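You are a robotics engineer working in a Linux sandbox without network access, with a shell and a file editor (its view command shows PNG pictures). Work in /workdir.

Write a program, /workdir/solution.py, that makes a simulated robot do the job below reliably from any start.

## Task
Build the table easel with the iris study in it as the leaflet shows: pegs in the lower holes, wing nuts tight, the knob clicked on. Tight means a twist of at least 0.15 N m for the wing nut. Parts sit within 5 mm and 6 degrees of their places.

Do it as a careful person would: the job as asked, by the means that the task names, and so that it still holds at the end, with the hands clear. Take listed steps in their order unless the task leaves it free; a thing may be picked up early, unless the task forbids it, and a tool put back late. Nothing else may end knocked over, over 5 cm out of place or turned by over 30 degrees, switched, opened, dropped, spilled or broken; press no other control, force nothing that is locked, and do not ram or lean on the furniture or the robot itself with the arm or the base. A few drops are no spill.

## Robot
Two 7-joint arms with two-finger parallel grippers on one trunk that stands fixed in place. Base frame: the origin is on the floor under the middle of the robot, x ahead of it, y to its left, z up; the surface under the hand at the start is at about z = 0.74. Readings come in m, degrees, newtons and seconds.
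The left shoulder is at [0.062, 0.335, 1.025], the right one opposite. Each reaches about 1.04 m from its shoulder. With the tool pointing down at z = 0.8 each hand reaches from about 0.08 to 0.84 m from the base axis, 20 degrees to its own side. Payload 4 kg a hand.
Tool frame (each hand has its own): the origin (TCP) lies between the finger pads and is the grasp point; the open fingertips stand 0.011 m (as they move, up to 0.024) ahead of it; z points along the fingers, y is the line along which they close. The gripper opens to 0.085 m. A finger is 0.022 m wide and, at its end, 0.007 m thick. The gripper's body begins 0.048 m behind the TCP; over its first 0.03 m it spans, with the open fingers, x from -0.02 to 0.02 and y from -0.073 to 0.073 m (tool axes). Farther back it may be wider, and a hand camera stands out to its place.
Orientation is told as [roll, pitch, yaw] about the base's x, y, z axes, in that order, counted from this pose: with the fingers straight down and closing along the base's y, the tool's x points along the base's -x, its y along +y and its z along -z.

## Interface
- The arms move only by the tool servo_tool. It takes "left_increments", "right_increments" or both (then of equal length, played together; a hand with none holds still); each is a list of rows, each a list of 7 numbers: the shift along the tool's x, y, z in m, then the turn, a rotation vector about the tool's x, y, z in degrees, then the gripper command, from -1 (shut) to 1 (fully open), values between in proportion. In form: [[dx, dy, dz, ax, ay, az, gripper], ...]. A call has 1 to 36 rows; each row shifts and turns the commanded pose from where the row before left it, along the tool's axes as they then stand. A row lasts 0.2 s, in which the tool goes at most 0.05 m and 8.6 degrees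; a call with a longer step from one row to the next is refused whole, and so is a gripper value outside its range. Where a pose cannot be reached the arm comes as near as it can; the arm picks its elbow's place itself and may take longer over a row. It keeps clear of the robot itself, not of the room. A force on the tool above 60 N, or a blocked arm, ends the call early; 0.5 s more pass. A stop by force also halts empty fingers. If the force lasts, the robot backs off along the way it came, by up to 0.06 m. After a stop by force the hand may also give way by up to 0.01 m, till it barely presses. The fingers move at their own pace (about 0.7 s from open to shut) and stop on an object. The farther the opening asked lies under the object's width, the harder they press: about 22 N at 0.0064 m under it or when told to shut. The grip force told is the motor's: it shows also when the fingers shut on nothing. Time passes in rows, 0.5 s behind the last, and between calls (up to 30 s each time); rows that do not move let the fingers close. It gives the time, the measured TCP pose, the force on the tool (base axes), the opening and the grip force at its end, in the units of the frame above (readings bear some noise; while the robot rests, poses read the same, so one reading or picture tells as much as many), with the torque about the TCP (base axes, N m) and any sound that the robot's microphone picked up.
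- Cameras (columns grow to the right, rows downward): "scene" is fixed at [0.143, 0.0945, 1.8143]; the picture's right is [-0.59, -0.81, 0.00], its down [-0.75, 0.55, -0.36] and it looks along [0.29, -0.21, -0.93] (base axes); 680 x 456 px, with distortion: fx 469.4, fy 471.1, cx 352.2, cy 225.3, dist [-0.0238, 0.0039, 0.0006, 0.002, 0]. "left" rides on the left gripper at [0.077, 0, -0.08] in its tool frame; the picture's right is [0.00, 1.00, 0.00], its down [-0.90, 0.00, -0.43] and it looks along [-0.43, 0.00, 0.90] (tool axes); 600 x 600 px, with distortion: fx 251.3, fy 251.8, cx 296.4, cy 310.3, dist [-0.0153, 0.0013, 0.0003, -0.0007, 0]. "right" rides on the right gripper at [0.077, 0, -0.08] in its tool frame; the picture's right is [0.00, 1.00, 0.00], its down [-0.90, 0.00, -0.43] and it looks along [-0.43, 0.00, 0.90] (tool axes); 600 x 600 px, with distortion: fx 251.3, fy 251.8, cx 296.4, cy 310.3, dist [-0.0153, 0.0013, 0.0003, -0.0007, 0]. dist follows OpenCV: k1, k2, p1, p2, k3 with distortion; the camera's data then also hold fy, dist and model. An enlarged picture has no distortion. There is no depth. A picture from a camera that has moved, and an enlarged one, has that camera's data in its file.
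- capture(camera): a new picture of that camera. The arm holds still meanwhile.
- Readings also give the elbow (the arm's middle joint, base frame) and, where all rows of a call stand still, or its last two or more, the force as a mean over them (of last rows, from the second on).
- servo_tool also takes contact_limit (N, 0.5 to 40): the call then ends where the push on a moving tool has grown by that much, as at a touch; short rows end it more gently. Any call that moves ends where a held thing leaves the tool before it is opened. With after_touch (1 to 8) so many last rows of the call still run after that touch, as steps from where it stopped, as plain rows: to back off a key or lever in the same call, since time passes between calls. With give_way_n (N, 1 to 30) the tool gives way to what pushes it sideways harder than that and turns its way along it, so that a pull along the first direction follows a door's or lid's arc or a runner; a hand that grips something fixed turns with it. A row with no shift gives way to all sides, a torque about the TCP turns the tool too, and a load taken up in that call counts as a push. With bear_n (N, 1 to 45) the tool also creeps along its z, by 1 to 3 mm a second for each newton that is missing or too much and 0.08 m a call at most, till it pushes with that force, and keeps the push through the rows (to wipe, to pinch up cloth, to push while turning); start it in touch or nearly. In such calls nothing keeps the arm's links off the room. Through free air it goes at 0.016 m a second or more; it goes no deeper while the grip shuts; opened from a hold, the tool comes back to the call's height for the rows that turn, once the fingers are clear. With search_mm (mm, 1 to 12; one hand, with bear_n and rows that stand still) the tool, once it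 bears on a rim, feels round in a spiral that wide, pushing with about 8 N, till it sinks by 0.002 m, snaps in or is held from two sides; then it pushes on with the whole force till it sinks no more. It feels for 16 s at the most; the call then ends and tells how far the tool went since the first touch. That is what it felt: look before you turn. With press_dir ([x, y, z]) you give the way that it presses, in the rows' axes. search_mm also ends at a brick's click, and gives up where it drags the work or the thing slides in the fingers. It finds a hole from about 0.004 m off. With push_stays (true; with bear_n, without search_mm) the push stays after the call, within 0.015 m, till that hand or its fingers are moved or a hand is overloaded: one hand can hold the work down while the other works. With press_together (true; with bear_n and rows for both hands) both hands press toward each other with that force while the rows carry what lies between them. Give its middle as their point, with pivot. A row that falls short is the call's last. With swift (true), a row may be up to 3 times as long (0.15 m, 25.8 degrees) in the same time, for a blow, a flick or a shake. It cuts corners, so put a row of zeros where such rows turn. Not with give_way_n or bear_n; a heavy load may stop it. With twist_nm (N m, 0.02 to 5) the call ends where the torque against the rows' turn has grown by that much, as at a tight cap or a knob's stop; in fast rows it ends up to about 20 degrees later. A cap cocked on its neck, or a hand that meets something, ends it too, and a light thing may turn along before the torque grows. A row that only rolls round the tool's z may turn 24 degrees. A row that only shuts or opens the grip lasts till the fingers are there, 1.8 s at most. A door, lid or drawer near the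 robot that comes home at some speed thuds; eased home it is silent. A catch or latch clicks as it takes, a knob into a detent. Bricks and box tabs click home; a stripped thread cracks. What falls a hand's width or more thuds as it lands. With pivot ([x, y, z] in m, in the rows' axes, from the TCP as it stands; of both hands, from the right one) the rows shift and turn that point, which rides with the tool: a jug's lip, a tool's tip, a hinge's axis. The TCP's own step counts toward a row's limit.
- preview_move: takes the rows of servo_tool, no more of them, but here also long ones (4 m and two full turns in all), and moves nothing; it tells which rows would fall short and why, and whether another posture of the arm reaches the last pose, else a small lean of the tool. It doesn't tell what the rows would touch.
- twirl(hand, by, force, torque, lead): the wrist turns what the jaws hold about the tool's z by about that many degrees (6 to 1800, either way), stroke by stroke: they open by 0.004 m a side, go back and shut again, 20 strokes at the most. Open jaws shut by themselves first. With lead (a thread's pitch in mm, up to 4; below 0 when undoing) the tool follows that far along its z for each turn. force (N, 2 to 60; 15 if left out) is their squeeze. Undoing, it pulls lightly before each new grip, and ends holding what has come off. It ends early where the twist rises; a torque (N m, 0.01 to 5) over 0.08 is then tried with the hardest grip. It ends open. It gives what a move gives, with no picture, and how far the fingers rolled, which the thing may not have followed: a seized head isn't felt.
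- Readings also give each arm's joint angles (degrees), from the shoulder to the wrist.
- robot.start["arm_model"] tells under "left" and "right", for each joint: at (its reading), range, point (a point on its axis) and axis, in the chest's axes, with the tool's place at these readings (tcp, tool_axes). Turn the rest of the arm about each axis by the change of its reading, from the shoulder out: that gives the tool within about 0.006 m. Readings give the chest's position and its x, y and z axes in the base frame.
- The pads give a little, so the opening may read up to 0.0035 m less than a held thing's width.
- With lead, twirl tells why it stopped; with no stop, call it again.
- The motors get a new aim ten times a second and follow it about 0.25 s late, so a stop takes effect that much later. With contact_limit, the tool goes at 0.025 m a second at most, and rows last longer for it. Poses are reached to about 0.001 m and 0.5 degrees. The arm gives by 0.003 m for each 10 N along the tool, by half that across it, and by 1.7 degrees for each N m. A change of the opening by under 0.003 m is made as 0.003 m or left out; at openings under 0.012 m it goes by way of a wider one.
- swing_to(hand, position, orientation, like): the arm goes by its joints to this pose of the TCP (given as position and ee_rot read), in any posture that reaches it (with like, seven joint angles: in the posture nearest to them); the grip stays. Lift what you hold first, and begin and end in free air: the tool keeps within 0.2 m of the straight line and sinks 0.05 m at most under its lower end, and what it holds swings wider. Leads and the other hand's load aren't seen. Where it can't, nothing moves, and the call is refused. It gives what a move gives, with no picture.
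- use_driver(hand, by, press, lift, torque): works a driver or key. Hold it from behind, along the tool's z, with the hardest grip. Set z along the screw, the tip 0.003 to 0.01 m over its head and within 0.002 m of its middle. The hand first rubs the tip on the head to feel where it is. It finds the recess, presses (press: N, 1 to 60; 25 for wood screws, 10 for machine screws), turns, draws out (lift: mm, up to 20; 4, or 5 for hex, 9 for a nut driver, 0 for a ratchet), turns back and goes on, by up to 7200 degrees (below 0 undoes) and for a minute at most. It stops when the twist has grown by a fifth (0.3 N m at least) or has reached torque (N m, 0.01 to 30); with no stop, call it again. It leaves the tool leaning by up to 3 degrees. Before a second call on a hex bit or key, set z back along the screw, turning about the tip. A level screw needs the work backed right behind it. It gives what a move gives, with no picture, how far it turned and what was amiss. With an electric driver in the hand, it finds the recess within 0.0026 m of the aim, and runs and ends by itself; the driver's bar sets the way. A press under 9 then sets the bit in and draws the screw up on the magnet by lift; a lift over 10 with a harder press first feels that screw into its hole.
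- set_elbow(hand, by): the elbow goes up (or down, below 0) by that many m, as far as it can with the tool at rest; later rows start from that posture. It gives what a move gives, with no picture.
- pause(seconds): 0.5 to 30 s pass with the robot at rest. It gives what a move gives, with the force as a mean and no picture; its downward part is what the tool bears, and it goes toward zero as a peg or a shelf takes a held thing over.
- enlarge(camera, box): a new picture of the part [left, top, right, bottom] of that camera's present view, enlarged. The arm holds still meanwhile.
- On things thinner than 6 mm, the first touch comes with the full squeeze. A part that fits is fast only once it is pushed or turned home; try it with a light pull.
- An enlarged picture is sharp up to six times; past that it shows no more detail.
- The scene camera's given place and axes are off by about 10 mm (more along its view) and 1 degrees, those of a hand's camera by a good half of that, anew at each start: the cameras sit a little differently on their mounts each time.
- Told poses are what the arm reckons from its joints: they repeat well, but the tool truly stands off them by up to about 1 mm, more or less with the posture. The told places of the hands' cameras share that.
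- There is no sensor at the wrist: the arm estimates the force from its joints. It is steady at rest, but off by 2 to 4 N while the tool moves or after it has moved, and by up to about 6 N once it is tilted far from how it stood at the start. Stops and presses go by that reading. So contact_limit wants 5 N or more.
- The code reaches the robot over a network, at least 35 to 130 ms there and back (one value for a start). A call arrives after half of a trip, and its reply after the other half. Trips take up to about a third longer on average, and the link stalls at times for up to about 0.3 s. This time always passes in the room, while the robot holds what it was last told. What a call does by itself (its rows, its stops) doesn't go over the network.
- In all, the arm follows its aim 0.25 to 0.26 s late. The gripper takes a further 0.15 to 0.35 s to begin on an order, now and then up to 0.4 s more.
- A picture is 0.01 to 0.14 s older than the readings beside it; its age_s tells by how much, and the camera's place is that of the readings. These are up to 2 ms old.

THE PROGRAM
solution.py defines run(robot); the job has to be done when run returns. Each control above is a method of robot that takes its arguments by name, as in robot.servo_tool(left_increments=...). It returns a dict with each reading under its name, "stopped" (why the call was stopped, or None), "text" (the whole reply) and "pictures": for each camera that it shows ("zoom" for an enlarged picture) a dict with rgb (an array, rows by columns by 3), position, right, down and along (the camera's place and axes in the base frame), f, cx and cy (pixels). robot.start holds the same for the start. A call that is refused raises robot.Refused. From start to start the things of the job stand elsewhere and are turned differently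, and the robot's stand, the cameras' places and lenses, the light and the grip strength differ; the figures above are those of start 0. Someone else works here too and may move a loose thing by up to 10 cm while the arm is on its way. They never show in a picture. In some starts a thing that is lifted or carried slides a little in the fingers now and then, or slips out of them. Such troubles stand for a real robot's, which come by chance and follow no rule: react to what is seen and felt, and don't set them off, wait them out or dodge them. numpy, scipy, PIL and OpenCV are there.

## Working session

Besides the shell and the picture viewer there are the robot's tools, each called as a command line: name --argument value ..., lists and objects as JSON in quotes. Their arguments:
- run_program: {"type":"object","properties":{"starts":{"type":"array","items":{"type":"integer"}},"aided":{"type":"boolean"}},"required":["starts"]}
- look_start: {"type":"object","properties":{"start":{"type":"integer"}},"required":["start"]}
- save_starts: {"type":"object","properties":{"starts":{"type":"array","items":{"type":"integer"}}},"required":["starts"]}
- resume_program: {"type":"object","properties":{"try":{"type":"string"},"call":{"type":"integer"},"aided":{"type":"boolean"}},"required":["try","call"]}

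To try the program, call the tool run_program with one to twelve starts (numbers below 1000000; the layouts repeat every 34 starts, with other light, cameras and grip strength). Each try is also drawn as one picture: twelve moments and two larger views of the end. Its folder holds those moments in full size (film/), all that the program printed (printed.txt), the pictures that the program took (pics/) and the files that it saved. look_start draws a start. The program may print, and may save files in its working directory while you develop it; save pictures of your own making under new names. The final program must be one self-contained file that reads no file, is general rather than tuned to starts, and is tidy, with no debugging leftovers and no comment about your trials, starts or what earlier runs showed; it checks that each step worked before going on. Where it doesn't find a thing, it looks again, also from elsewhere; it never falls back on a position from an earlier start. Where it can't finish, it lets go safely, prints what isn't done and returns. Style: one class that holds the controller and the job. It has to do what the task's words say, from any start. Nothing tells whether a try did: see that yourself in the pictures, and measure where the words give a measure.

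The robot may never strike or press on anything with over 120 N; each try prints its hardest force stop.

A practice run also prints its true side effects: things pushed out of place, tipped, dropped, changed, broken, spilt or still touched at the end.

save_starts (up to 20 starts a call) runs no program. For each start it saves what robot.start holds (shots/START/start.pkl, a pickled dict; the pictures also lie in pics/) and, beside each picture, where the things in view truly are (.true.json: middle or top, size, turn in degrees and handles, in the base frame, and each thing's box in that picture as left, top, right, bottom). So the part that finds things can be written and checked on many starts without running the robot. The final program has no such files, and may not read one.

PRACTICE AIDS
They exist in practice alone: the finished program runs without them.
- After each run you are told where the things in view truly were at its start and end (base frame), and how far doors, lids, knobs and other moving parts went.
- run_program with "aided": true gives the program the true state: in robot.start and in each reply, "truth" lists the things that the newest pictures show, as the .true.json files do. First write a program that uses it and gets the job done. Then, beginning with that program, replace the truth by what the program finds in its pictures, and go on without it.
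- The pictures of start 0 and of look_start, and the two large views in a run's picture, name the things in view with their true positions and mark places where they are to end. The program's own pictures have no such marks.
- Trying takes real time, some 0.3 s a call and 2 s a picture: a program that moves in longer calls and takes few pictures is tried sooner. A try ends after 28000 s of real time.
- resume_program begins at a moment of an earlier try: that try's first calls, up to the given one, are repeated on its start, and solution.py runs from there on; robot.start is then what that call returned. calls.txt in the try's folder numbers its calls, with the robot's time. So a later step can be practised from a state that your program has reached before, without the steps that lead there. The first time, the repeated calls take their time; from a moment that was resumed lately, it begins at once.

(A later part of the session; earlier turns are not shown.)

View /tmp/m.png

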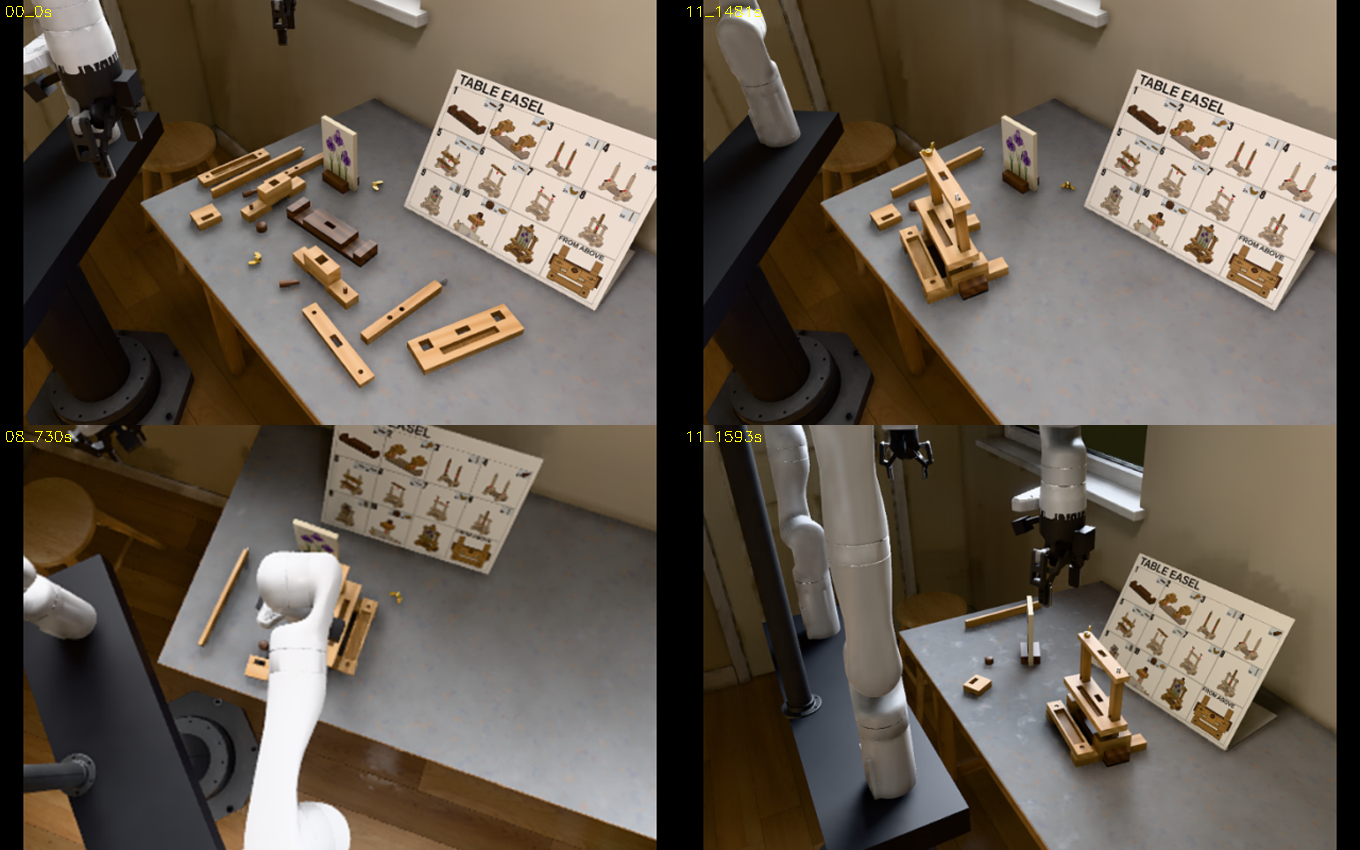

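```bash
cd /workdir && cat src/r_survey.py
```

```text
    # ------------------------------------------------------------ surveying the room

    def resting_place(self, hand):
        """A pose and posture beside the trunk in which the arm hides little of the table from the scene camera."""
        side, choices = np.sign(hand.arm.shoulder[1]), []
        watched = apply(inverse(self.scene.pose), plane_grid(self.middle, 0.45, 0.03))
        for angle in (15, 40, 65, 90):
            place = hand.arm.shoulder + apply(turn('z', side * angle), (0.33, 0, 0.09))
            poses = np.array([pose_from_reading(place, (0, 0, side * (angle + yaw))) for yaw in (-30, 10, 50, 90)])
            joints = postures(hand.arm, poses)
            cost = strain(hand.arm, joints) + np.abs(np.nan_to_num(joints) - self.joints(hand)).max(2) / 300
            for i, k in zip(*np.unravel_index(np.argsort(cost, None)[:4], cost.shape)):
                if np.isfinite(cost[i, k]):
                    mask = silhouette(self.scene, as_blockers(self.arm_boxes(hand, joints[i, k]), 0.0))
                    hides = np.nanmean(look_up(self.scene, mask, watched))
                    choices.append(Record(pose=poses[i], joints=joints[i, k],
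                                          cost=cost[i, k] + 12 * hides + abs(angle - 30) / 150))
        return min(choices, key=lambda choice: choice.cost)

    def park(self, hand):
        if apart(self.tool(hand), hand.rest.pose)[0] > 0.02:
            self.travel(hand, hand.rest.pose, hand.rest.joints)

    def bring(self, hand, pose, joints):
        """Takes a hand to a pose over the table, with the other one out of the way."""
        self.park(self.other(hand))
        self.travel(hand, pose, joints)

    def read_room(self, view):
        """Finds the table's edges and the leaflet in a view; tells whether they showed well."""
        corner, lengths = table_corner(view, self.middle, np.arange(-60, 91))
        spots = plane_grid(self.middle, 0.7, 0.01).reshape(-1, 3)
        local = apply(inverse(corner), spots)
        yaws = heading(corner[:3, 0]) - 90 + np.arange(-36, 37, 2.0)
        paper = tone_map(view, 'paper')
        board, score = best_places(view, (paper - np.nanpercentile(paper, 30)) / 0.25, board_outline(),
                                   spots[(local[:, 0] > 0.25) & (local[:, 1] < -0.1)], yaws, 1)[0]
        depth = apply(inverse(corner), board[:3, 3])[0] + 0.19
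        self.table = Record(pose=corner, depth=depth)
        self.fixtures['leaflet'] = np.concatenate([placed(block(440, (-8, 30), (-10, 310))[None], board @ BOARD_LEAN)[0],
                                                   placed(block(440, (60, 260), (0, 100))[None], board)[0]])
        self.fixtures['wall'] = placed(block((0, 500), 3000, (-700, 1500))[None], corner @ shift(depth))[0]
        return min(lengths[0] / 0.25, lengths[1] / 0.1, score / 0.5) > 0.88 ** (self.spent[0] - 1)

    def stuff(self, view, tone, without=None):
        """The map of a view that shows where there is such stuff, with the things that are known blanked out."""
        if tone not in view.maps:
            view.maps[tone] = foreground(view, tone, as_blockers(self.fixtures['leaflet'], -0.005), self.height)
        covered = silhouette(view, as_blockers(self.fixtures.get('rack', ()), -0.002))
        for part in self.parts:
            if part is not without and part.pose is not None:
                if view.maps.get(id(part), [None])[0] is not part.pose:
                    view.maps[id(part)] = part.pose, silhouette(view, [(part.sort.form.solids, part.pose, -0.001)])
                covered |= view.maps[id(part)][1]
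        return np.where(covered, np.nan, view.maps[tone])

    def cues(self, view, sort, pose, without=None):
        """What a part in this pose can be told by in a view: each is a map of the view and the probes to try on it."""
        cues = [(self.stuff(view, sort.tone, without), outline_of(sort, pose))]
        return cues + [(violet(view), blossom_outline(pose))] if sort is KINDS['study'] else cues

    def guesses(self, view, name, any_way):
        """Yields the poses in which the outline of a kind of part shows on the table in a view."""
        sort, points = KINDS[name], plane_grid(self.middle, 0.75, 0.003)
        for rest in sort.rests if any_way else sort.rests[:1]:
            rest = moved(rest, RACK_FLOOR * UP) if name == 'study' and rest[2, 2] > 0.9 else rest
            for pattern, (stuff, outline) in enumerate(self.cues(view, sort, rest)):
                tops = apply(inverse(view.pose), points + outline.points[:, :2, 2].max() * UP)
                spots = points[ndimage.binary_dilation(look_up(view, stuff, tops) > 0.4, iterations=4)]
                spots = spots[self.within(spots) > 0]
                pace = np.clip(np.degrees(0.007 / np.ptp(outline.points[..., :2], axis=(0, 1)).max()), 2, 15)
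                yaws = np.arange(0, 360 if sort.small or pattern else 180, pace)
                for place, score in best_places(view, stuff, outline, spots, yaws, 6) if len(spots) else ():
                    if score > 0.35:
                        yield place @ rest
                        yield flipped(sort, place @ rest)

    def rated(self, name, pose, views, sag=0.0, without=None):
        """A part fitted to the views from this pose on, with a mark up to 1 for how well it shows in the best two."""
        sort = KINDS[name]
        guess = Record(name=name, sort=sort, pose=pose)
        spread = (3, 3, sag, 0, 0, min(0.4 / np.ptp(sort.form.bounds, axis=1).max(), 12))
        rolls, propped = bool(name == 'nut' and abs(pose[2, 2]) < 0.2), is_propped(sort, pose)
        groups = [([guess], shift(*self.centre(guess)), spread)] + [([guess], pose, (0, 0, 0, 0, 0, 15))] * rolls
        if propped:
            groups = [([guess], pose @ shift(*sort.form.middle), (3, 3, 3, *0.2 / levers(sort.form)))]
        result = self.adjust(views, groups, 0.005, without=without)
        guess.pose, marks = result.poses[id(guess)], []
        for view, (count, share) in zip(views, result.support):
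            cues = [stands_out(view, *cue) for cue in self.cues(view, sort, guess.pose, without)]
            contrast, sight = max(cues, key=np.prod)
            if count > 8 and sight > 0.45:
                marks.append(0.6 * share + 0.4 * contrast - 0.3 * max(0.8 - sight, 0))
        guess.mark, guess.sighted = float(np.mean(sorted(marks)[-2:] or [0])), bool(marks)
        guess.share, guess.score = result.share, result.score
        guess.rolled = rolls and abs(guess.pose[2, 0]) > 0.15
        guess.pose = unrolled(guess.pose, pose) if rolls else guess.pose
        sight = self.centre(guess) - views[0].pose[:3, 3]
        guess.pose = moved(guess.pose, sight * (pose[2, 3] - guess.pose[2, 3]) / sight[2] * (not propped))
        return guess

    def likeliest(self, part, views, sag=0.0):
        """Of the ways in which a part may lie within its outline, the one that the views bear out best."""
        first = self.rated(part.name, part.pose, views, sag, part)
        for offset in np.array([(1, 0, 0), (0, 1, 0), (-1, 0, 0), (0, -1, 0)]) * 0.004 if first.share < 0.8 else ():
            other = self.rated(part.name, moved(part.pose, offset), views, sag, part)
            first = other if other.score > first.score + 2 + 0.1 * abs(first.score) else first
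        guesses = [first] + [self.rated(part.name, pose, views, sag, part) for pose in lookalikes(part.sort, first.pose)[1:]]
        for guess in guesses:
            if part.name == 'study':
                guess.score = 10 * sum(painted(view, guess.pose) for view in views)
            elif part.name == 'upright':
                guess.score += 20 * sum(bored(view, guess.pose) for view in views)
            elif guess.pose[2, :3] @ part.sort.rests[0][2, :3] < -0.9:
                guess.score -= 0.2 * abs(guess.score)
            guess.expected = guess is first
        return max(guesses, key=lambda guess: guess.score + guess.expected * (3 + 0.1 * abs(guess.score)))

    def detect(self, view, views, least, any_way=False, sag=0.0):
        """Looks in a view for the parts that are missing, the large ones first, and takes those that the views bear out."""
        for small in (False, True):
            names = {part.name for part in self.missing() if part.sort.small == small}
            found = [self.rated(name, pose, [view], sag) for name in sorted(names) for pose in self.guesses(view, name, any_way)]
            found = [self.rated(guess.name, guess.pose, views, sag) for guess in found if guess.mark > least - 0.12]
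            for guess, (name, place) in itertools.product(found, self.mirages):
                guess.mark -= 0.1 * (guess.name == name and np.linalg.norm(self.centre(guess) - place) < 0.008)
            for guess in sorted(found, key=lambda guess: -guess.mark):
                part = next((part for part in self.missing() if part.name == guess.name), None)
                hull = placed(guess.sort.form.hull, guess.pose)
                met = [each for each in self.parts
                       if each.pose is not None and clearance(hull, hull_at(each.sort, each.pose))[0] < -0.003]
                if (part and guess.mark > least and clearance(hull, self.fixtures['leaflet'])[0] > -0.003
                        and all(any_way and each.sort.small > small and self.number(each) >= self.done for each in met)):
                    for each in met:
                        self.lose(each)
                    part.pose, part.last, part.rolled = guess.pose, None, guess.rolled
                    part.pose = self.likeliest(part, views, sag).pose
                    if part.name == 'study' and part.pose[2, 2] > 0.9:
                        self.fixtures['rack'] = placed(RACK[None], part.pose)[0]

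    def find_room(self):
        """Looks till the table's edges and the leaflet show well, and returns the view that shows them."""
        for hand in (None, None, *self.hands):
            spot = hand and self.viewpoint([hand], self.middle, 0.5, (20, 40), self.obstacles(), slant_cost)
            if spot:
                self.bring(hand, spot.pose, spot.joints)
            view = self.picture(hand)
            if self.read_room(view):
                return view
        raise Trouble('the table and the leaflet cannot be made out')

    def sight_in(self, overview, tiles, views):
        """Finds the parts and how the cameras sit on their mounts, each from the other, till the views agree."""
        for view in views:
            if sum(not part.sort.small for part in self.loose()) < 4:
                self.detect(view, [view], 0.7, sag=8)
        for _ in range(3):
            if sum(not part.sort.small for part in self.loose()) < 3:
                break
            self.calibrate(views + tiles, True)
            for part in self.loose():
                self.lose(part)
            self.fixtures.pop('rack', None)
            overview.pose = overview.told @ (overview.hand.mount if overview.hand else self.scene_mount)
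            self.read_room(overview)
            for least, view in itertools.product((0.75, 0.65), tiles + views):
                self.detect(view, views + tiles, least)
            if self.calibrate(views + tiles, False) > 0.82 * 0.97 ** (self.spent[0] - 1):
                return
        self.scene_mount = np.eye(4)
        for hand in self.hands:
            hand.mount = np.eye(4)
        for part in self.loose():
            self.lose(part)
        raise Trouble('the views of the parts do not agree')

    def survey(self):
        """Finds the table, the leaflet and the parts, and how the cameras sit on their mounts."""
        self.fixtures['unseen'] = placed(block((250, 1500), 3000, (0, 940))[None], np.eye(4))[0]
        for hand in self.hands:
            hand.rest = self.resting_place(hand)
        for hand in self.hands:
            self.park(hand)
        overview = self.find_room()
        self.fixtures['unseen'] = placed(block((250, 1500), 3000, (0, 880))[None], np.eye(4))[0]
        tiles = [self.picture(None, apply(self.table.pose @ shift(0.22, y), corners(block(480, 420, (0, 50)))))
                 for y in (-0.17, -0.42, -0.67)]
        views = []
        for hand in self.hands:
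            out = (self.middle - hand.arm.shoulder) * (1, 1, 0)
            point = self.middle - unit(out) * max(np.linalg.norm(out) - 0.58, 0)
            views += self.look_around([hand], point, 0.33, ((0, 20), (0, 20), (40,)))
        self.sight_in(overview, tiles, views)
        self.search()
        del self.fixtures['unseen']

    def outlooks(self, near):
        """Yields views from one place after another, first of the table round a point and then of all the rest."""
        for hand in self.hands:
            if apart(self.tool(hand), hand.rest.pose)[0] > 0.02:
                yield self.picture(hand)
        for hand in self.hands:
            self.park(hand)
        yield self.picture(None, near + corners(block(400, 400, (0, 50))))
        yield from self.look_around(self.hands, near, 0.3, ((0, 20), (20, 40)))
        points = apply(self.table.pose, [(x, y, 0) for x in (0.12, 0.36) for y in np.arange(-0.12, -1.0, -0.22)])
        points = sorted(points, key=lambda point: np.linalg.norm(point - near))
        for hand in self.hands:
            self.park(hand)
        for point in points:
            yield self.picture(None, point + corners(block(340, 340, (0, 50))))
        for point in points:
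            yield from self.look_around(self.hands, point, 0.3)

    def climb(self, part, pose, views, tries=0):
        """A missing part's best fit to the views from this pose on, and from so many poses round it."""
        form = part.sort.form
        best = self.rated(part.name, self.likeliest(Record(name=part.name, sort=part.sort, pose=pose), views).pose, views)
        for start in range(tries):
            if best.share < 0.85:
                jolt = about(form.middle, nudge(self.random.normal(0, 0.004, 6) / (1, 1, 1, *levers(form))))
                guess = self.rated(part.name, (pose if start % 3 else best.pose) @ jolt, views)
                best = max(best, guess, key=lambda guess: guess.score)
        return best

    def find_propped(self, part, views):
        """Finds a large part that may lie on others or lean against them: near its pose, or by stuff that is unexplained."""
        sort, poses, part.pose = part.sort, [part.pose], None
        stuffs = [np.where(self.within(on_plane(view, np.indices(view.size).T, self.height)) > 0.004,
                           self.stuff(view, sort.tone), np.nan) for view in views]
        poses += [covering(sort.form, views, stuffs, self.height, self.random) for _ in range(3)]
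        guesses = [self.climb(part, pose, views, tries) for pose, tries in zip(poses, (120, 20, 20, 20)) if pose is not None]
        if guesses:
            pose = max(guesses, key=lambda guess: guess.score).pose
            propped, flat = (self.climb(part, each, views) for each in (pose, laid_flat(sort, pose, self.height)))
            best = flat if flat.share > propped.share - 0.05 else propped
            if best.score > 20 and best.share > (0.62 if best.mark > 0.62 else 0.75):
                part.pose, part.last = best.pose, None

    def search(self):
        """Looks for the missing parts, in whatever way they may lie."""
        near = next((part.last for part in self.missing() if part.last is not None), self.middle)
        views = []
        for view in self.outlooks(np.array([*near[:2], self.height])) if self.missing() else ():
            views = [view, *views[:3]]
            fallen = [part for part in self.missing() if not part.sort.small and 'unseen' not in self.fixtures]
            self.detect(view, views, 0.72 if len(views) < 4 else 0.66, any_way=True)
            for part in fallen:
                if (view.hand and len(views) == 4 if part.pose is None
                        else part.name != 'study' and self.rated(part.name, part.pose, views, without=part).share < 0.8):
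                    self.find_propped(part, views)
            if not self.missing():
                break
        for part in self.missing():
            part.last, self.mirages = None, []
        self.ghosts = []

    def verify(self, view, parts, least):
        """Makes sure that a view shows the loose parts that it should, and measures those seen from close by."""
        for part in parts:
            guess = self.rated(part.name, part.pose, [view], without=part)
            if guess.sighted and guess.mark < least:
                self.lose(part)
            elif view.hand and (guess.mark > 0.65 or not guess.sighted and guess.share > 0.7):
                part.pose = guess.pose
        gone = next((part for part in parts if part.pose is None), None)
        if gone:
            raise Trouble(f'the {gone.name} is not where it was')

    def look_over(self, hand, part):
        """Measures a lying part and its neighbours from close by; tells whether it lies the way it was thought to."""
        view = self.picture(hand, apply(part.pose, corners(part.sort.form.bounds + (-0.025, 0.025))))
        near = [each for each in self.loose() if each is not part and each.name != 'study'
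                and clearance(hull_at(each.sort, each.pose)[None], hull_at(part.sort, part.pose))[0] < 0.04]
        guess = self.likeliest(part, [view])
        if (guess.mark if guess.sighted else guess.share) < 0.5:
            self.disbelieve(part)
            raise Trouble(f'the {part.name} is not where it was')
        expected, part.pose, part.rolled = guess.expected and guess.rolled <= part.rolled, guess.pose, guess.rolled
        self.verify(view, near, 0.35)
        return expected

    def glance(self):
        """Makes sure with the scene camera that nobody has moved a loose part."""
        parts = self.loose()
        points = np.concatenate([apply(part.pose, corners(part.sort.form.bounds)) for part in parts])
        self.verify(self.picture(None, points), parts, 0.3)
```

```bash
cd /workdir && cat src/e_find.py | sed -n 1,175p; cat src/p_look.py
```

```text
# ---------------------------------------------------------------- finding things in a picture

TONES = {'light': 0.15, 'dark': -0.3, 'brass': 0.0, 'paper': 0.8}
BOARD = shape([block(420, (0, 3), (0, 297))])
BOARD_LEAN = turn('x', -30)
BLOSSOMS = np.array([(-21.5, -6, 87), (4.5, -6, 115), (26.5, -6, 76)]) * MM


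def silhouette(view, things):
    """The pixels that the things, each (boxes, pose, slack), cover."""
    mask = np.zeros(view.size[::-1], np.uint8)
    for boxes, pose, slack in things:
        for box in boxes:
            seen = apply(inverse(view.pose) @ pose, corners(np.linspace(box[:, 0] + slack, box[:, 1] - slack, 4, axis=1)))
            uv = np.clip(pixels(view, seen[seen[:, 2] > 0.01]), -1e4, 1e4)
            if len(uv) > 2:
                cv2.fillConvexPoly(mask, cv2.convexHull(uv.round().astype(np.int32)), 1)
    return mask > 0


def tone_map(view, tone, covered=()):
    """How much each pixel looks like this stuff rather than the grey table: its warmth and a share of its brightness."""
    image = cv2.GaussianBlur(view.image.astype(np.float32), (0, 0), 0.7) + 8
    tones = np.log(image[..., 0] / image[..., 2]) + TONES[tone] * np.log(image.mean(2))
    return np.where(silhouette(view, [*view.blockers, *covered]), np.nan, tones)


def foreground(view, tone, covered, height):
    """From 0 where a pixel shows the bare table to 1 where it shows such stuff; NaN where it is covered."""
    tones = tone_map(view, tone, covered)
    width = int(0.1 * view.f / np.linalg.norm(on_plane(view, view.centre, height) - view.pose[:3, 3])) + 9
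    smooth = cv2.medianBlur(np.nan_to_num(tones, nan=9), 5)
    bare = np.minimum(ndimage.grey_opening(smooth, width), np.percentile(smooth, 15) + 0.3)
    return np.clip((tones - bare - 0.12) / 0.28, 0, 1)


def violet(view):
    """From 0 to 1, how much each pixel looks like an iris; NaN where it is covered."""
    if 'violet' not in view.maps:
        tones = np.log(cv2.GaussianBlur(view.image.astype(np.float32), (0, 0), 0.7) + 8) @ np.float32((0.5, -1, 0.5))
        tones = np.clip((tones - np.median(tones) - 0.06) / 0.15, 0, 1)
        view.maps['violet'] = np.where(silhouette(view, view.blockers), np.nan, tones)
    return view.maps['violet']


def look_up(view, image, seen):
    """The image's values at points that are given in the camera's frame; NaN outside of it."""
    uv = pixels(view, seen).astype(np.float32).reshape(-1, 2)
    rows = np.resize(uv, (len(uv) // 1000 + 1, 1000, 2))
    values = cv2.remap(np.asarray(image, np.float32), rows, None, cv2.INTER_NEAREST, borderValue=np.nan)
    return values.ravel()[:len(uv)].reshape(seen.shape[:-1])


def probes(points, sides):
    """Sets of two points on a thing and two beside it, in an order that goes round its sides; each side weighs alike."""
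    sides = np.array(sides)
    counts = np.bincount(sides)[sides]
    rank = np.array([(sides[:i] == side).sum() for i, side in enumerate(sides)])
    order = np.argsort(rank, kind='stable')
    return Record(points=np.array(points)[order], weights=1 / counts[order] / len(set(sides)))


def outline_of(sort, pose):
    """The probes round a part that lies in this pose."""
    upward = np.abs(pose[2, :3]).argmax()
    across = np.delete(np.arange(3), upward)
    boxes = sort.form.hull[:, [*across, upward]]
    boxes = boxes[np.ptp(boxes[:, :2], axis=2).min(1) > 0.0061]
    points, sides = [], []
    for (side, (axis, end)), box in itertools.product(enumerate(itertools.product((0, 1), (0, 1))), boxes):
        count = int(np.ptp(box[1 - axis]) / 0.022) + 2
        for share in 0.5 + ((0.25 + 0.618 * np.arange(count)) % 1 - 0.5) * (1 - 1 / count):
            rim, out = np.zeros(2), np.eye(2)[axis] * (2 * end - 1)
            rim[axis], rim[1 - axis] = box[axis, end], box[1 - axis, 0] + share * np.ptp(box[1 - axis])
            inner, outer = rim - (0.002 if sort.small else 0.003) * out, rim + 0.0035 * out
            under, beside = (boxes[((p > boxes[:, :2, 0] - 0.001) & (p < boxes[:, :2, 1] + 0.001)).all(1)]
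                             for p in (inner, outer))
            if not len(beside):
                low, top = under[:, 2, 0].min(), under[:, 2, 1].max()
                points.append([(*inner, top - 0.003), (*inner, low + 0.003), (*outer, top), (*outer, low)])
                sides.append(side)
    return probes(apply(pose, np.array(points)[..., np.argsort([*across, upward])]), sides)


def blossom_outline(pose):
    """The probes round the three irises on a study in this pose."""
    outs = [(np.cos(angle), 0, 1.25 * np.sin(angle)) for angle in np.radians([90, 0, 180, 270, 45, 225, 135, 315])]
    points = [blossom + np.outer([0.001, 0.006, 0.02, 0.02], out) for out in outs for blossom in BLOSSOMS]
    return probes(apply(pose, np.array(points)), [0, 1, 2] * len(outs))


def flipped(sort, pose):
    """The pose of a lying part, turned end for end within its outline."""
    points = apply(inverse(pose), outline_of(sort, pose).points).reshape(-1, 3)
    return about(apply(pose, (points.min(0) + points.max(0)) / 2), turn('z', 180)) @ pose


def laid_flat(sort, pose, floor):
    """The pose nearest to this one in which a part rests on the floor."""
    rest = max(sort.rests, key=lambda rest: rest[2, :3] @ pose[2, :3])
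    place = pose @ inverse(rest)
    return shift(*apply(pose, sort.form.middle)[:2], floor) @ turn('z', heading(place[:3, 0] + np.cross(place[:3, 1], UP))) @ rest


def is_propped(sort, pose):
    return not sort.small and max(rest[2, :3] @ pose[2, :3] for rest in sort.rests) < 0.9999


def lookalikes(sort, pose):
    """The pose of a lying part, and the others with much the same outline: rolled, turned over or end for end."""
    rests, poses = sorted(sort.rests, key=lambda rest: -rest[2, :3] @ pose[2, :3]), []
    for rest in rests:
        facing = rest[2, :3] @ rests[0][2, :3]
        others = [rest] * bool(facing > 0.75) if sort.small else [rest, flipped(sort, rest)] * bool(abs(facing) > 0.75)
        for each in (pose @ inverse(rests[0]) @ other for other in others):
            if all(apart(each @ alike, known)[1] > 10 for known in poses for alike in sort.alike):
                poses.append(each)
    angles = [90] if sort is KINDS['upright'] else range(30, 180, 30) if sort is KINDS['nut'] and pose[2, 2] > 0.9 else []
    return poses + [each @ turn('z', angle) for each in poses for angle in angles]


def bored(view, pose):
    """Counts the holes that a view shows on an upright where this pose has them, less the places that belie it."""
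    verdict, light = 0.0, np.where(silhouette(view, view.blockers), np.nan, cv2.blur(view.image[..., 0], (3, 3)))
    for angle in range(0, 360, 90):
        face = inverse(view.pose) @ pose @ turn('z', angle) @ shift(0, 0.009)
        line = look_up(view, light, apply(face, np.outer(np.arange(178) * MM, UP)))
        for middle in (58, 86) if -unit(face[:3, 3] + 0.07 * face[:3, 2]) @ face[:3, 1] > 0.45 else ():
            around = line[middle - 13:middle + 14]
            if np.isfinite(around).all():
                dark = around[8:-8].min() < 0.6 * min(np.median(around[:5]), np.median(around[-5:]))
                verdict += (1 if dark else -0.5) * (-1 if angle % 180 else 1)
    return verdict


def painted(view, pose):
    """Above 0 if the view shows the irises on the front of the study or none on its back; below 0 the other way round."""
    facing = unit(apply(inverse(pose), view.pose[:3, 3]) - BLOSSOMS.mean(0))[1]
    contrast, sight = stands_out(view, violet(view), blossom_outline(pose @ turn('z', 180 * (facing > 0))))
    return -facing * np.clip(contrast / 0.2 - 1, -0.5, 1) if abs(facing) > 0.15 and sight > 0.7 else 0.0


def board_outline():
    """The probes round the leaflet."""
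    points, sides = [], []
    for side, out in enumerate(np.array([(0, 0, -1), (-1, 0, 0), (1, 0, 0), (0, 0, 1)])):
        for share in (np.arange(9) * 0.618 + 0.5) % 1 * 1.8 - 0.9:
            rim = BOARD.middle + (out + share * out[::-1]) * np.ptp(BOARD.bounds, axis=1) / 2
            points.append(apply(BOARD_LEAN, rim + np.array([[-0.012], [-0.012], [0.014], [0.014]]) * out))
            sides.append(side)
    return probes(points, sides)


def contrasts(values):
    """How well each probe stands out, up to 1; NaN where it is out of sight."""
    inner = np.fmin(values[..., 0], values[..., 1])
    return np.clip(inner - np.fmin(values[..., 2], values[..., 3]), -0.5, 1)


def stands_out(view, stuff, outline):
    """How well a thing's outline shows in a map of its stuff, and the share of it that is in sight."""
    found = contrasts(look_up(view, stuff, apply(inverse(view.pose), outline.points)))
    sight = outline.weights @ np.isfinite(found)
    return float(outline.weights @ np.nan_to_num(found) / max(sight, 1e-6)), float(sight)


def best_places(view, stuff, outline, spots, yaws, count):
    """The poses, at the spots and headings, in which a thing's outline shows best in a map of its stuff, with scores."""
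    to_camera = inverse(view.pose)
    turns = np.array([turn('z', yaw) for yaw in yaws])
    offsets = np.einsum('ij,njk,pqk->pnqi', to_camera[:3, :3], turns[:, :3, :3], outline.points).astype(np.float32)
    origins = apply(to_camera, spots).astype(np.float32)
    filled = sum(np.nan_to_num(look_up(view, stuff, origins[:, None] + offset[:, 0]), nan=0.6) for offset in offsets[:6])

    # ------------------------------------------------------------ measuring in pictures

    def picture(self, hand, points=None, margin=12):
        """A new view from a hand's camera (from the scene camera for no hand), enlarged round the points."""
        lens = hand.lens if hand else self.scene
        mount = hand.mount if hand else self.scene_mount
        lens.pose = (self.tool(hand) @ hand.camera if hand else lens.told) @ mount
        size = lens.size
        if points is not None:
            uv = np.clip(project(lens, points), 0, size - 1)
            share = float(np.clip(((np.ptp(uv, axis=0) + 2 * margin) / size).max(), 1 / 5, 1))
        if points is None or share > 0.9:
            view = make_view(self.call('capture', camera=lens.camera)['pictures'][lens.camera], lens.camera)
        else:
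            low = np.clip((uv.min(0) + uv.max(0) - share * size) / 2, 0, size * (1 - share))
            box = np.concatenate([low, low + share * size]).astype(int).tolist()
            view = make_view(self.call('enlarge', camera=lens.camera, box=box)['pictures']['zoom'], lens.camera)
        view.hand, view.pose = hand, view.told @ mount
        if hand:
            hand.pictures += 1
            hand.camera = between(hand.camera, inverse(self.tool(hand)) @ view.told, 1 / hand.pictures)
            view.tool = view.told @ inverse(hand.camera)
        view.blockers = [(CHEST[None], np.eye(4), 0.0)]
        for each in self.hands:
            boxes = hand_boxes(float(self.reading(each, 'opening')))
            view.blockers += ([(boxes[:9], self.tool(each), 0.0)] if each is hand
                              else as_blockers(self.arm_boxes(each), -0.008))
        return view

    def adjust(self, views, groups, reach, cover=None, without=None):
        """Fits groups of parts to the views; each group is (parts, pivot, spreads in mm and degrees).

        The result tells the new poses, and for each part how many samples were in sight and matched.
        reach is how far off, in metres, the parts may appear at first. Where the easel is among the
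        parts, it also tells how the other views lie to the first.
        """
        parts = list({id(part): part for members, _, _ in groups for part in members}.values())
        astray = len(views) - 1 if self.done and any(part is self.parts[0] for part in parts) else 0
        spreads = np.array([spread for _, _, spread in groups] + [CAMERA_PLAY] * astray) * ([MM] * 3 + [np.pi / 180] * 3)
        free, starts = spreads > 0, [view.pose for view in views]
        pivots = [(pivot, inverse(pivot)) for _, pivot, _ in groups]
        poses, eyes = {}, list(starts)

        def arrange(numbers):
            sixes = np.zeros(spreads.shape)
            sixes[free] = numbers
            poses.update({id(part): part.pose for part in parts})
            for (members, _, _), (pivot, back), six in list(zip(groups, pivots, sixes))[::-1]:
                motion = pivot @ nudge(six) @ back
                poses.update({id(part): motion @ poses[id(part)] for part in members})
            eyes[1:1 + astray] = [start @ nudge(six) for start, six in zip(starts[1:], sixes[len(groups):])]
            return [(part, view, eye, part.sort.form, poses[id(part)]) for view, eye in zip(views, eyes) for part in parts]

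        def others(part, _):
            return [(each.sort.form.solids, poses.get(id(each), each.pose), -0.0004) for each in self.parts
                    if each is not part and each is not without and each.pose is not None
                    and np.linalg.norm(each.pose[:3, 3] - part.pose[:3, 3]) < 0.35]

        near = np.median([np.linalg.norm(self.centre(part) - starts[0][:3, 3]) for part in parts])
        widest = float(np.clip(reach * views[0].f / near, 3, 30))
        prior, count = np.diag(spreads[free] ** 2), free[:len(groups)].sum()
        prior[:count, :count] += 0 if cover is None else cover
        result = fit(arrange, prior, [r for r in (widest, widest / 2, widest / 4) if r > 3] + [3, 2], others)
        sights = arrange(result.numbers)
        for view, start in zip(views, starts):
            view.pose = start
        result.poses, result.eyes = {key: rigid(pose) for key, pose in poses.items()}, list(zip(views, eyes))
        result.score, result.cover = result.count * (result.share - 0.4), result.cover[:count, :count]
        result.seen = {id(part): (0, 0.0) for part in parts}
        for (part, *_), (count, share) in zip(sights, result.support):
            before = result.seen[id(part)]
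            result.seen[id(part)] = (before[0] + count, (before[0] * before[1] + count * share) / max(before[0] + count, 1))
        return result

    def accept(self, result):
        """Takes over the poses that a fit has found."""
        for part in self.parts:
            part.pose = result.poses.get(id(part), part.pose)
        for view, eye in result.eyes:
            view.pose = eye
        if self.done:
            self.site = self.parts[0].pose

    def refit(self, views, parts, pivot, spread, starts, reach):
        """Fits a rigid group of parts from where it is thought to be and from other starts, and keeps what fits best."""
        homes, best = [part.pose for part in parts], None
        for start in [np.eye(4), *starts]:
            for part, home in zip(parts, homes):
                part.pose = pivot @ start @ inverse(pivot) @ home
            result = self.adjust(views, [(parts, pivot @ start, spread)], reach)
            if best is None or result.score > best.score + 3 + 0.1 * abs(best.score):
                best = result
        self.accept(best)
        return best

    def find_easel(self, view, point):
        """Fits the easel to a view; it may have been shoved a little, or turned about a point."""
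        for far in (1, 2, 3):
            starts = [start for side in (-far, far)
                      for start in (shift(x=0.005 * side), shift(y=0.005 * side), turn('z', 3.3 * side))]
            result = self.refit([view], self.built(), frame(self.site[:3, :3], point), (3, 3, 1, 0, 0, 2), starts, 0.005)
            if result.count <= 40 or result.share > 0.65:
                return
        if result.share < 0.4:
            raise Trouble('the easel is not where it was')
```

```bash
cd /workdir && sed -n 137,470p src/s_handle.py
```

```text
    def level(self):
        """Draws the measured easel toward its true form, standing flat on the table."""
        flat = shift(*self.site[:2, 3], self.height) @ turn('z', heading(self.site[:3, 0]))
        for part, step in zip(self.built(), LEAFLET):
            local = inverse(self.site) @ part.pose
            part.pose = flat @ (local if part.name == 'nut' else between(step.seat, local, 0.5))
        self.site, self.cover = flat, None

    def target(self, step):
        """The easel's frame as the parts that take a step's part tell it."""
        frames = [self.parts[number].pose @ inverse(LEAFLET[number].seat) for number, _ in step.mates]
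        if len(frames) == 1:
            return frames[0]
        points = [apply(each, point) for each, (_, point) in zip(frames, step.mates)]
        return shift(*np.mean(points, 0)) @ turn('z', heading(points[1] - points[0])) @ shift(*-step.mouth)

    def before_seat(self, move, offset):
        """The tool's pose with the held part at an offset from its seat."""
        return self.target(move.step) @ shift(*offset) @ move.step.seat @ move.turn @ inverse(move.hand.hold)

    def entries(self, step):
        """Points round the places where a step's part enters the easel."""
        return np.concatenate([apply(self.site, point + corners(block(60, 60, 60))) for _, point in step.mates])

    def easel_groups(self):
        return [(self.built(), self.site, PLAY['sole'])] + [
            ([part], part.pose @ shift(0, 0, 0.02 * (part.name in ('upright', 'mast'))), PLAY[part.name])
            for part in self.built()[1:]]

    def side_views(self, move):
        """A view of a part's way into its seat from the other hand, if that keeps watch."""
        points = apply(self.site, move.step.mouth + corners(block(170, 60, 260)))
        return [self.picture(move.watch, points, 0)] if move.watch else []

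    def measure(self, move, unrest=0.15, shove=0.0):
        """Measures the held part and the easel together, adding to what the last pictures told.

        Meanwhile the parts may have used that share of their play, and the easel may have been shoved so far.
        """
        hand, part = move.hand, move.part
        points = apply(self.tool(hand) @ hand.hold, corners(part.sort.form.bounds))
        tall = np.ptp(points[:, 2]) > 0.1
        view = self.picture(hand, np.vstack([self.entries(move.step), points[:0] if tall else points]))
        part.pose, views = view.tool @ hand.hold, [view, *self.side_views(move)]
        if shove:
            lever = np.sign(move.step.seat[0, 3]) * 0.185
            starts = [turn('z', np.degrees(way / lever)) for way in np.linspace(shove, 0, 3, endpoint=False)]
            self.refit([view], self.built(), self.site @ shift(-0.62 * lever), (1, 1, 0, 0, 0, 0.4), starts, 0.002)
        if move.watch:
            for each, eye in self.adjust(views, self.easel_groups(), 0.005).eyes:
                each.pose = eye
            self.fit_hold(hand, views)
        groups = [([part], view.tool, (1.5, 0.4, 1.5, 0.4, 2, 0.4))] + self.easel_groups()
        if self.cover is not None:
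            groups = [(members, pivot, np.multiply(spread, unrest if k else 0.4))
                      for k, (members, pivot, spread) in enumerate(groups)]
        result = self.adjust(views, groups, 0.003, self.cover)
        count, share = result.seen[id(part)]
        if count > (60 if tall else 25) and share < (0.45 if part.sort.small else 0.68) and not move.watch:
            if not self.fit_hold(hand, views):
                raise Trouble(f'the {part.name} sits askew in the fingers')
            result = self.adjust(views, groups, 0.003, self.cover)
        self.accept(result)
        self.cover, hand.hold = result.cover, inverse(view.tool) @ part.pose
        return result

    def post_watch(self, move):
        """Brings the other hand to where its camera shows how the held part leans in the fingers; None if it can't."""
        hand, watch, point = move.hand, self.other(move.hand), apply(self.site, move.step.mouth)
        seated = self.before_seat(move, (0, 0, 0))
        path = track(hand.arm, self.joints(hand), straight(hand.aim, seated) + straight(seated, moved(seated, move.exit)))
        if path is None:
            return None
        swept = np.concatenate([self.arm_boxes(hand, joints) for joints in path])
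        fixed = np.concatenate([self.obstacles(), swept])

        def drawback(tools):
            eyes = (tools @ watch.camera)[:, :3, 3]
            facing = np.abs(unit(eyes - point) @ hand.aim[:3, 1])
            lines = np.array([[shift(*dot) for dot in np.linspace(point, eye, 8)] for eye in eyes])
            dots = placed(np.zeros((1, 3, 2)), lines).reshape(len(eyes), -1, 5, 3)
            seen = clearance(dots, self.arm_boxes(hand)) > 0.015
            return np.where(seen & (facing > 0.45), 8 * (1 - facing), np.inf)

        spots = [self.viewpoint([watch], point, far, (40, 55, 70, 85), fixed, drawback) for far in (0.22, 0.29, 0.37)]
        for spot in sorted(filter(None, spots), key=lambda spot: spot.cost):
            try:
                self.travel(watch, spot.pose, spot.joints)
            except Trouble as trouble:
                print(f'A look is left out: {trouble}.')
                continue
            self.set_jaws(watch, WIDE_OPEN)
            if clearance(self.arm_boxes(watch)[None], swept)[0] > 0.01:
                return watch
        self.park(watch)
        return None

    def across(self, step):
        """The two directions across a part's way into its seat, and the direction out of it."""
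        out = self.site[:3, :3] @ unit(step.leads[0])
        return np.array([self.site[:3, 0], np.cross(out, self.site[:3, 0])]), out

    def insight(self, move, tool):
        """For each part that takes the held one, how much a picture from this pose would tell of its place."""
        hand, step = move.hand, move.step
        view = Record(**{**vars(hand.lens), 'pose': tool @ hand.camera @ hand.mount,
                         'blockers': [(hand_boxes(hand.width)[:9], tool, 0.0),
                                      (move.part.sort.form.solids, tool @ hand.hold, -0.001)]})
        tables = []
        for number, point in step.mates:
            mate = self.parts[number]
            others = [(part.sort.form.solids, part.pose, -0.0004) for part in self.built() if part is not mate]
            samples = edge_samples(view, mate.sort.form, mate.pose, others, 3)
            points = apply(mate.pose, samples.points)
            near = np.linalg.norm(points - apply(self.site, point), axis=1) < 0.045
            rows = np.array([((project(view, points + MM * side) - samples.uv) * samples.normal).sum(1)[near]
                             for side in self.across(step)[0]])
            tables.append(rows @ rows.T)
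        return np.array(tables)

    def peek(self, move):
        """Where the held part hides the places it has to enter, looks at them from beside."""
        hand, step = move.hand, move.step
        known = self.insight(move, hand.aim)

        def doubt(tables):
            return (1 / (1 + np.linalg.eigvalsh(tables))).sum()

        if np.linalg.eigvalsh(known).min() > 6:
            return
        outer = self.before_seat(move, step.leads[-1])
        self.run_through(hand, straight(hand.aim, outer, 0.015))
        fixed = np.concatenate([self.obstacles(move.part), self.arm_boxes(self.other(hand))])
        choices = []
        for x, y in itertools.product((-0.14, -0.07, 0, 0.07, 0.14), (-0.06, 0, 0.06)):
            pose = moved(outer, self.site[:3, :3] @ (x, y, 0))
            way = straight(outer, pose, 0.01)
            path = track(hand.arm, self.joints(hand), way[3::4] + way[-1:])
            boxes = np.concatenate([placed(hand_boxes(hand.width), way), placed(move.part.sort.form.hull, way @ hand.hold)], 1)
            if path is not None and path[:, 3].min() > 15 and clearance(boxes, fixed).min() > 0.01:
                choices.append((pose, self.insight(move, pose)))
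        for _ in range(2):
            pose, tables = min(choices, key=lambda choice: doubt(known + choice[1]), default=(outer, 0))
            if np.linalg.eigvalsh(known).min() > 6 or doubt(known + tables) > 0.7 * doubt(known):
                break
            self.run_through(hand, straight(hand.aim, outer, 0.03) + straight(outer, pose, 0.03))
            hand.escape, known = [outer], known + tables
            self.measure(move)
        self.run_through(hand, straight(hand.aim, self.before_seat(move, step.leads[-1]), 0.03))

    def approach(self, move):
        """Brings the held part before its seat, and measures both."""
        hand, step = move.hand, move.step
        lead = self.site[:3, :3] @ step.leads[-1]
        self.travel(hand, moved(move.goal @ move.tool, lead), move.place)
        self.level()
        view = self.check_hold(hand, self.entries(step))
        if view is None:
            raise Trouble(f'the {move.part.name} sits askew in the fingers')
        self.find_easel(view, self.site[:3, 3])
        self.level()
        way = [self.before_seat(move, offset) for offset in (*step.leads[::-1], (0, 0, 0))]
        if (clearance(placed(hand_boxes(hand.width), way), self.obstacles(move.part)).min() < -0.002
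                or track(hand.arm, self.joints(hand), straight(hand.aim, way[1]) + straight(*way[1:])) is None):
            raise Trouble(f'the {move.part.name} cannot be seated as it sits in the fingers')
        hand.escape = [way[0]]
        self.run_through(hand, straight(hand.aim, way[0], 0.01))
        move.watch = self.post_watch(move) if step.name in ('mast', 'study') else None
        if not move.watch:
            self.run_through(hand, straight(way[0], way[1], 0.01))
        self.measure(move)
        if not move.watch:
            self.peek(move)
        self.run_through(hand, straight(hand.aim, self.before_seat(move, step.leads[0]), 0.01))

    def off_entries(self, move):
        """How far the held part is from its seat, at each of the places where it enters."""
        entries = apply(self.target(move.step), [point for _, point in move.step.mates])
        return entries - apply(self.before_seat(move, (0, 0, 0)) @ inverse(self.tool(move.hand)), entries)

    def off_seat(self, move):
        """How far the held part is from its seat, where it has the longest way to go."""
        return max(self.off_entries(move), key=self.across(move.step)[1].dot)

    def drive(self, move, offset):
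        """Pushes the held part gently along its way, so far off its middle; returns where it caught, if it did.

        A peg that catches shoves the light easel along unfelt. So it goes in by stages, with a look after each.
        """
        hand, peg, out = move.hand, move.step.name == 'peg', self.across(move.step)[1]
        for stage in (0.012, 0.006, -0.0005) if peg else (-0.002,):
            self.push(hand, moved(self.before_seat(move, (0, 0, 0)), offset + stage * out))
            off = self.off_seat(move)
            if off @ out < max(stage, 0) + move.step.slack:
                self.measure(move, 0.7, 0.006 * peg)
                if self.off_seat(move) @ out < max(stage, 0) + move.step.slack + 0.001 * (not peg):
                    continue
                off += out * ((self.off_seat(move) - off) @ out)
            back = np.linalg.norm(move.step.leads[0]) - self.off_seat(move) @ out if peg else 0.005
            self.run_through(hand, straight(hand.aim, moved(hand.aim, back * out), 0.005))
            self.measure(move, 0.7, -0.006 * peg)
            return off
        return None

    def first_belief(self, move):
        """For each of the OFFSETS, how likely it is that the seat lies so far off where it was measured."""
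        eye = (move.hand.aim @ move.hand.camera)[:3, 3]
        sight = self.across(move.step)[0] @ unit(apply(self.site, move.step.mates[0][1]) - eye)
        doubt = 0.00087 ** 2 * (np.eye(2) + 2 * np.outer(sight, sight))
        return (1 + (OFFSETS @ np.linalg.inv(doubt) * OFFSETS).sum(2)) ** -2.5

    @staticmethod
    def best_offset(belief):
        chance = ndimage.gaussian_filter(ndimage.uniform_filter(belief, 11), 2.5)
        return OFFSETS.reshape(-1, 2)[chance.argmax()]

    @staticmethod
    def would_fit(place):
        """For each of the OFFSETS of the seat and both directions, whether a part at this place would fit in."""
        return 1 / (1 + np.exp((np.abs(OFFSETS - place) - 0.0005) / 0.0001))

    def slanted(self, move, end, offset, heights):
        """The tool's pose with the ledge's two holes so high over the uprights' tops, and that of one end at an offset."""
        step = move.step
        holes = [apply(self.parts[number].pose @ inverse(LEAFLET[number].seat), point) + height * MM * UP
                 for (number, point), height in zip(step.mates, heights)]
        holes[end] += offset
        along = unit(holes[1] - holes[0])
        side = unit(np.cross(UP, along))
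        ledge = frame(np.column_stack([along, side, np.cross(along, side)]), holes[end] - along * step.mates[end][1][0])
        return ledge @ inverse(move.hand.hold)

    def thread(self, move):
        """Brings the ledge over the uprights one end after the other, for they may stand too far apart or too close."""
        hand, step, sides = move.hand, move.step, self.across(move.step)[0]
        beliefs, end = [self.first_belief(move) for _ in step.mates], 0
        hand.escape = [self.before_seat(move, lead) for lead in step.leads]
        for _ in range(16):
            offset = self.best_offset(beliefs[end])
            ready, goal = (self.slanted(move, end, offset @ sides, heights) for heights in LEDGE_SLANTS[end:end + 2])
            stirs = (0, 1, 0, 1, 0) if end else (5, 2, -1, 5, 2, -1, 3)
            self.run_through(hand, [moved(ready, more * MM * UP) for more in stirs])
            self.push(hand, goal)
            place = offset + sides @ (self.tool(hand) - goal)[:3, 3]
            self.measure(move, 0.7)
            over = self.off_entries(move)[:, 2] > step.mates[0][1][2] - step.seat[2, 3] - 0.002
            if not over.any():
                self.push(hand, self.slanted(move, 0, np.zeros(3), (-18, -18)))
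                return
            if over.argmax() == end:
                beliefs[end] *= (1 - 0.8 * self.would_fit(place).prod(2)) * (1 - 0.35 * self.would_fit(offset).prod(2))
                self.run_through(hand, [self.slanted(move, end, offset @ sides, LEDGE_SLANTS[end])] * 2)
            end = over.argmax()
        raise Trouble('the ledge does not go over the uprights')

    def lined_up(self, move, mouth, height):
        """The tool's pose with the mast's end so high over a slot's mouth, and the mast in line with the rail's slot."""
        rail = self.parts[RAIL].pose
        up = unit(rail[:3, 3] - mouth) if mouth[2] < rail[2, 3] else UP
        side = unit(np.cross(up, rail[:3, 0]))
        mast = frame(np.column_stack([np.cross(side, up), side, up]), mouth + height * up)
        return mast @ move.turn @ inverse(move.hand.hold)

    def sink(self, move):
        """Lowers the mast through the slots of the rail, the ledge and the sole, one after the other."""
        hand, sides = move.hand, self.across(move.step)[0]
        hand.escape = [self.before_seat(move, lead) for lead in move.step.leads]
        for number, depth in ((RAIL, 0.008), (LEDGE, 0.008), (0, 0.021)):
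            part, belief = self.parts[number], self.first_belief(move)

            def mouth(offset=(0, 0)):
                return apply(part.pose, (0, 0, part.sort.form.bounds[2, 1])) + offset @ sides

            if number != RAIL:
                self.push(hand, self.lined_up(move, mouth(), 0.008))
            self.measure(move, 0.7)
            for _ in range(10):
                offset = self.best_offset(belief)
                self.run_through(hand, [self.lined_up(move, mouth(offset), height * MM) for height in (8, 8, 5, 3)])
                self.push(hand, self.lined_up(move, mouth(offset), -depth))
                place = move.part.pose[:3, 3] - mouth()
                self.measure(move, 0.7)
                if move.part.pose[2, 3] < mouth()[2] - depth + 0.004:
                    break
                belief *= (1 - 0.8 * self.would_fit(sides @ place).prod(2)) * (1 - 0.35 * self.would_fit(offset).prod(2))
                self.run_through(hand, [moved(hand.aim, 0.005 * UP)])
                self.measure(move, 0.7)
            else:
                raise Trouble(f'the mast does not go through the {part.name}')

    def insert(self, move):
        """Brings the held part into its seat; where it catches, tries the likeliest place beside."""
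        hand, step = move.hand, move.step
        sides, out = self.across(step)
        belief = self.first_belief(move)
        self.measure(move)
        if step.name == 'ledge':
            self.thread(move)
        for attempt in range(5 if step.name == 'peg' else 9):
            offset = self.best_offset(belief)
            aim = moved(self.before_seat(move, (0, 0, 0)), offset @ sides + out * (self.off_seat(move) @ out))
            hand.escape = [self.before_seat(move, lead) for lead in step.leads]
            for stirs in [(5, 5, 2, -1), (5, 5, 2, -1), (3, 3)][bool(attempt):] if step.name != 'ledge' else ():
                self.run_through(hand, [moved(aim, out * more * MM) for more in stirs])
            caught = self.drive(move, offset @ sides)
            if caught is None:
                return
            for fits, weight in ((self.would_fit(sides @ caught), 0.8), (self.would_fit(offset), 0.35)):
                if step.name != 'foot':
                    belief *= 1 - weight * fits.prod(2)
                elif caught @ out > NOTCH_CATCH:
                    belief *= 1 - weight * fits[..., 0]
                else:
                    belief *= 1 - weight * (1 - fits[..., 0] * (1 - fits[..., 1]))
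        raise Trouble(f'the {move.part.name} does not go into its seat')

    def enter(self, part):
        """Counts a part as built in."""
        number = self.number(part)
        self.parts[number], self.parts[self.done] = self.parts[self.done], part
        seat = self.site @ LEAFLET[self.done].seat
        if part.name != 'nut':
            part.pose = min(part.pose @ part.sort.alike, key=lambda pose: apart(pose, seat)[1])
        if part.name not in ('nut', 'peg'):
            part.pose = moved(part.pose, (seat[2, 3] - part.pose[2, 3]) * UP)
        self.done += 1
        if self.done in PEG_CHECKS:
            for peg in self.parts[PEGS]:
                peg.fast = False

    def strike_off(self, part):
        """Takes the part that was last built in for lost."""
        self.lose(part)
        self.done -= 1
```

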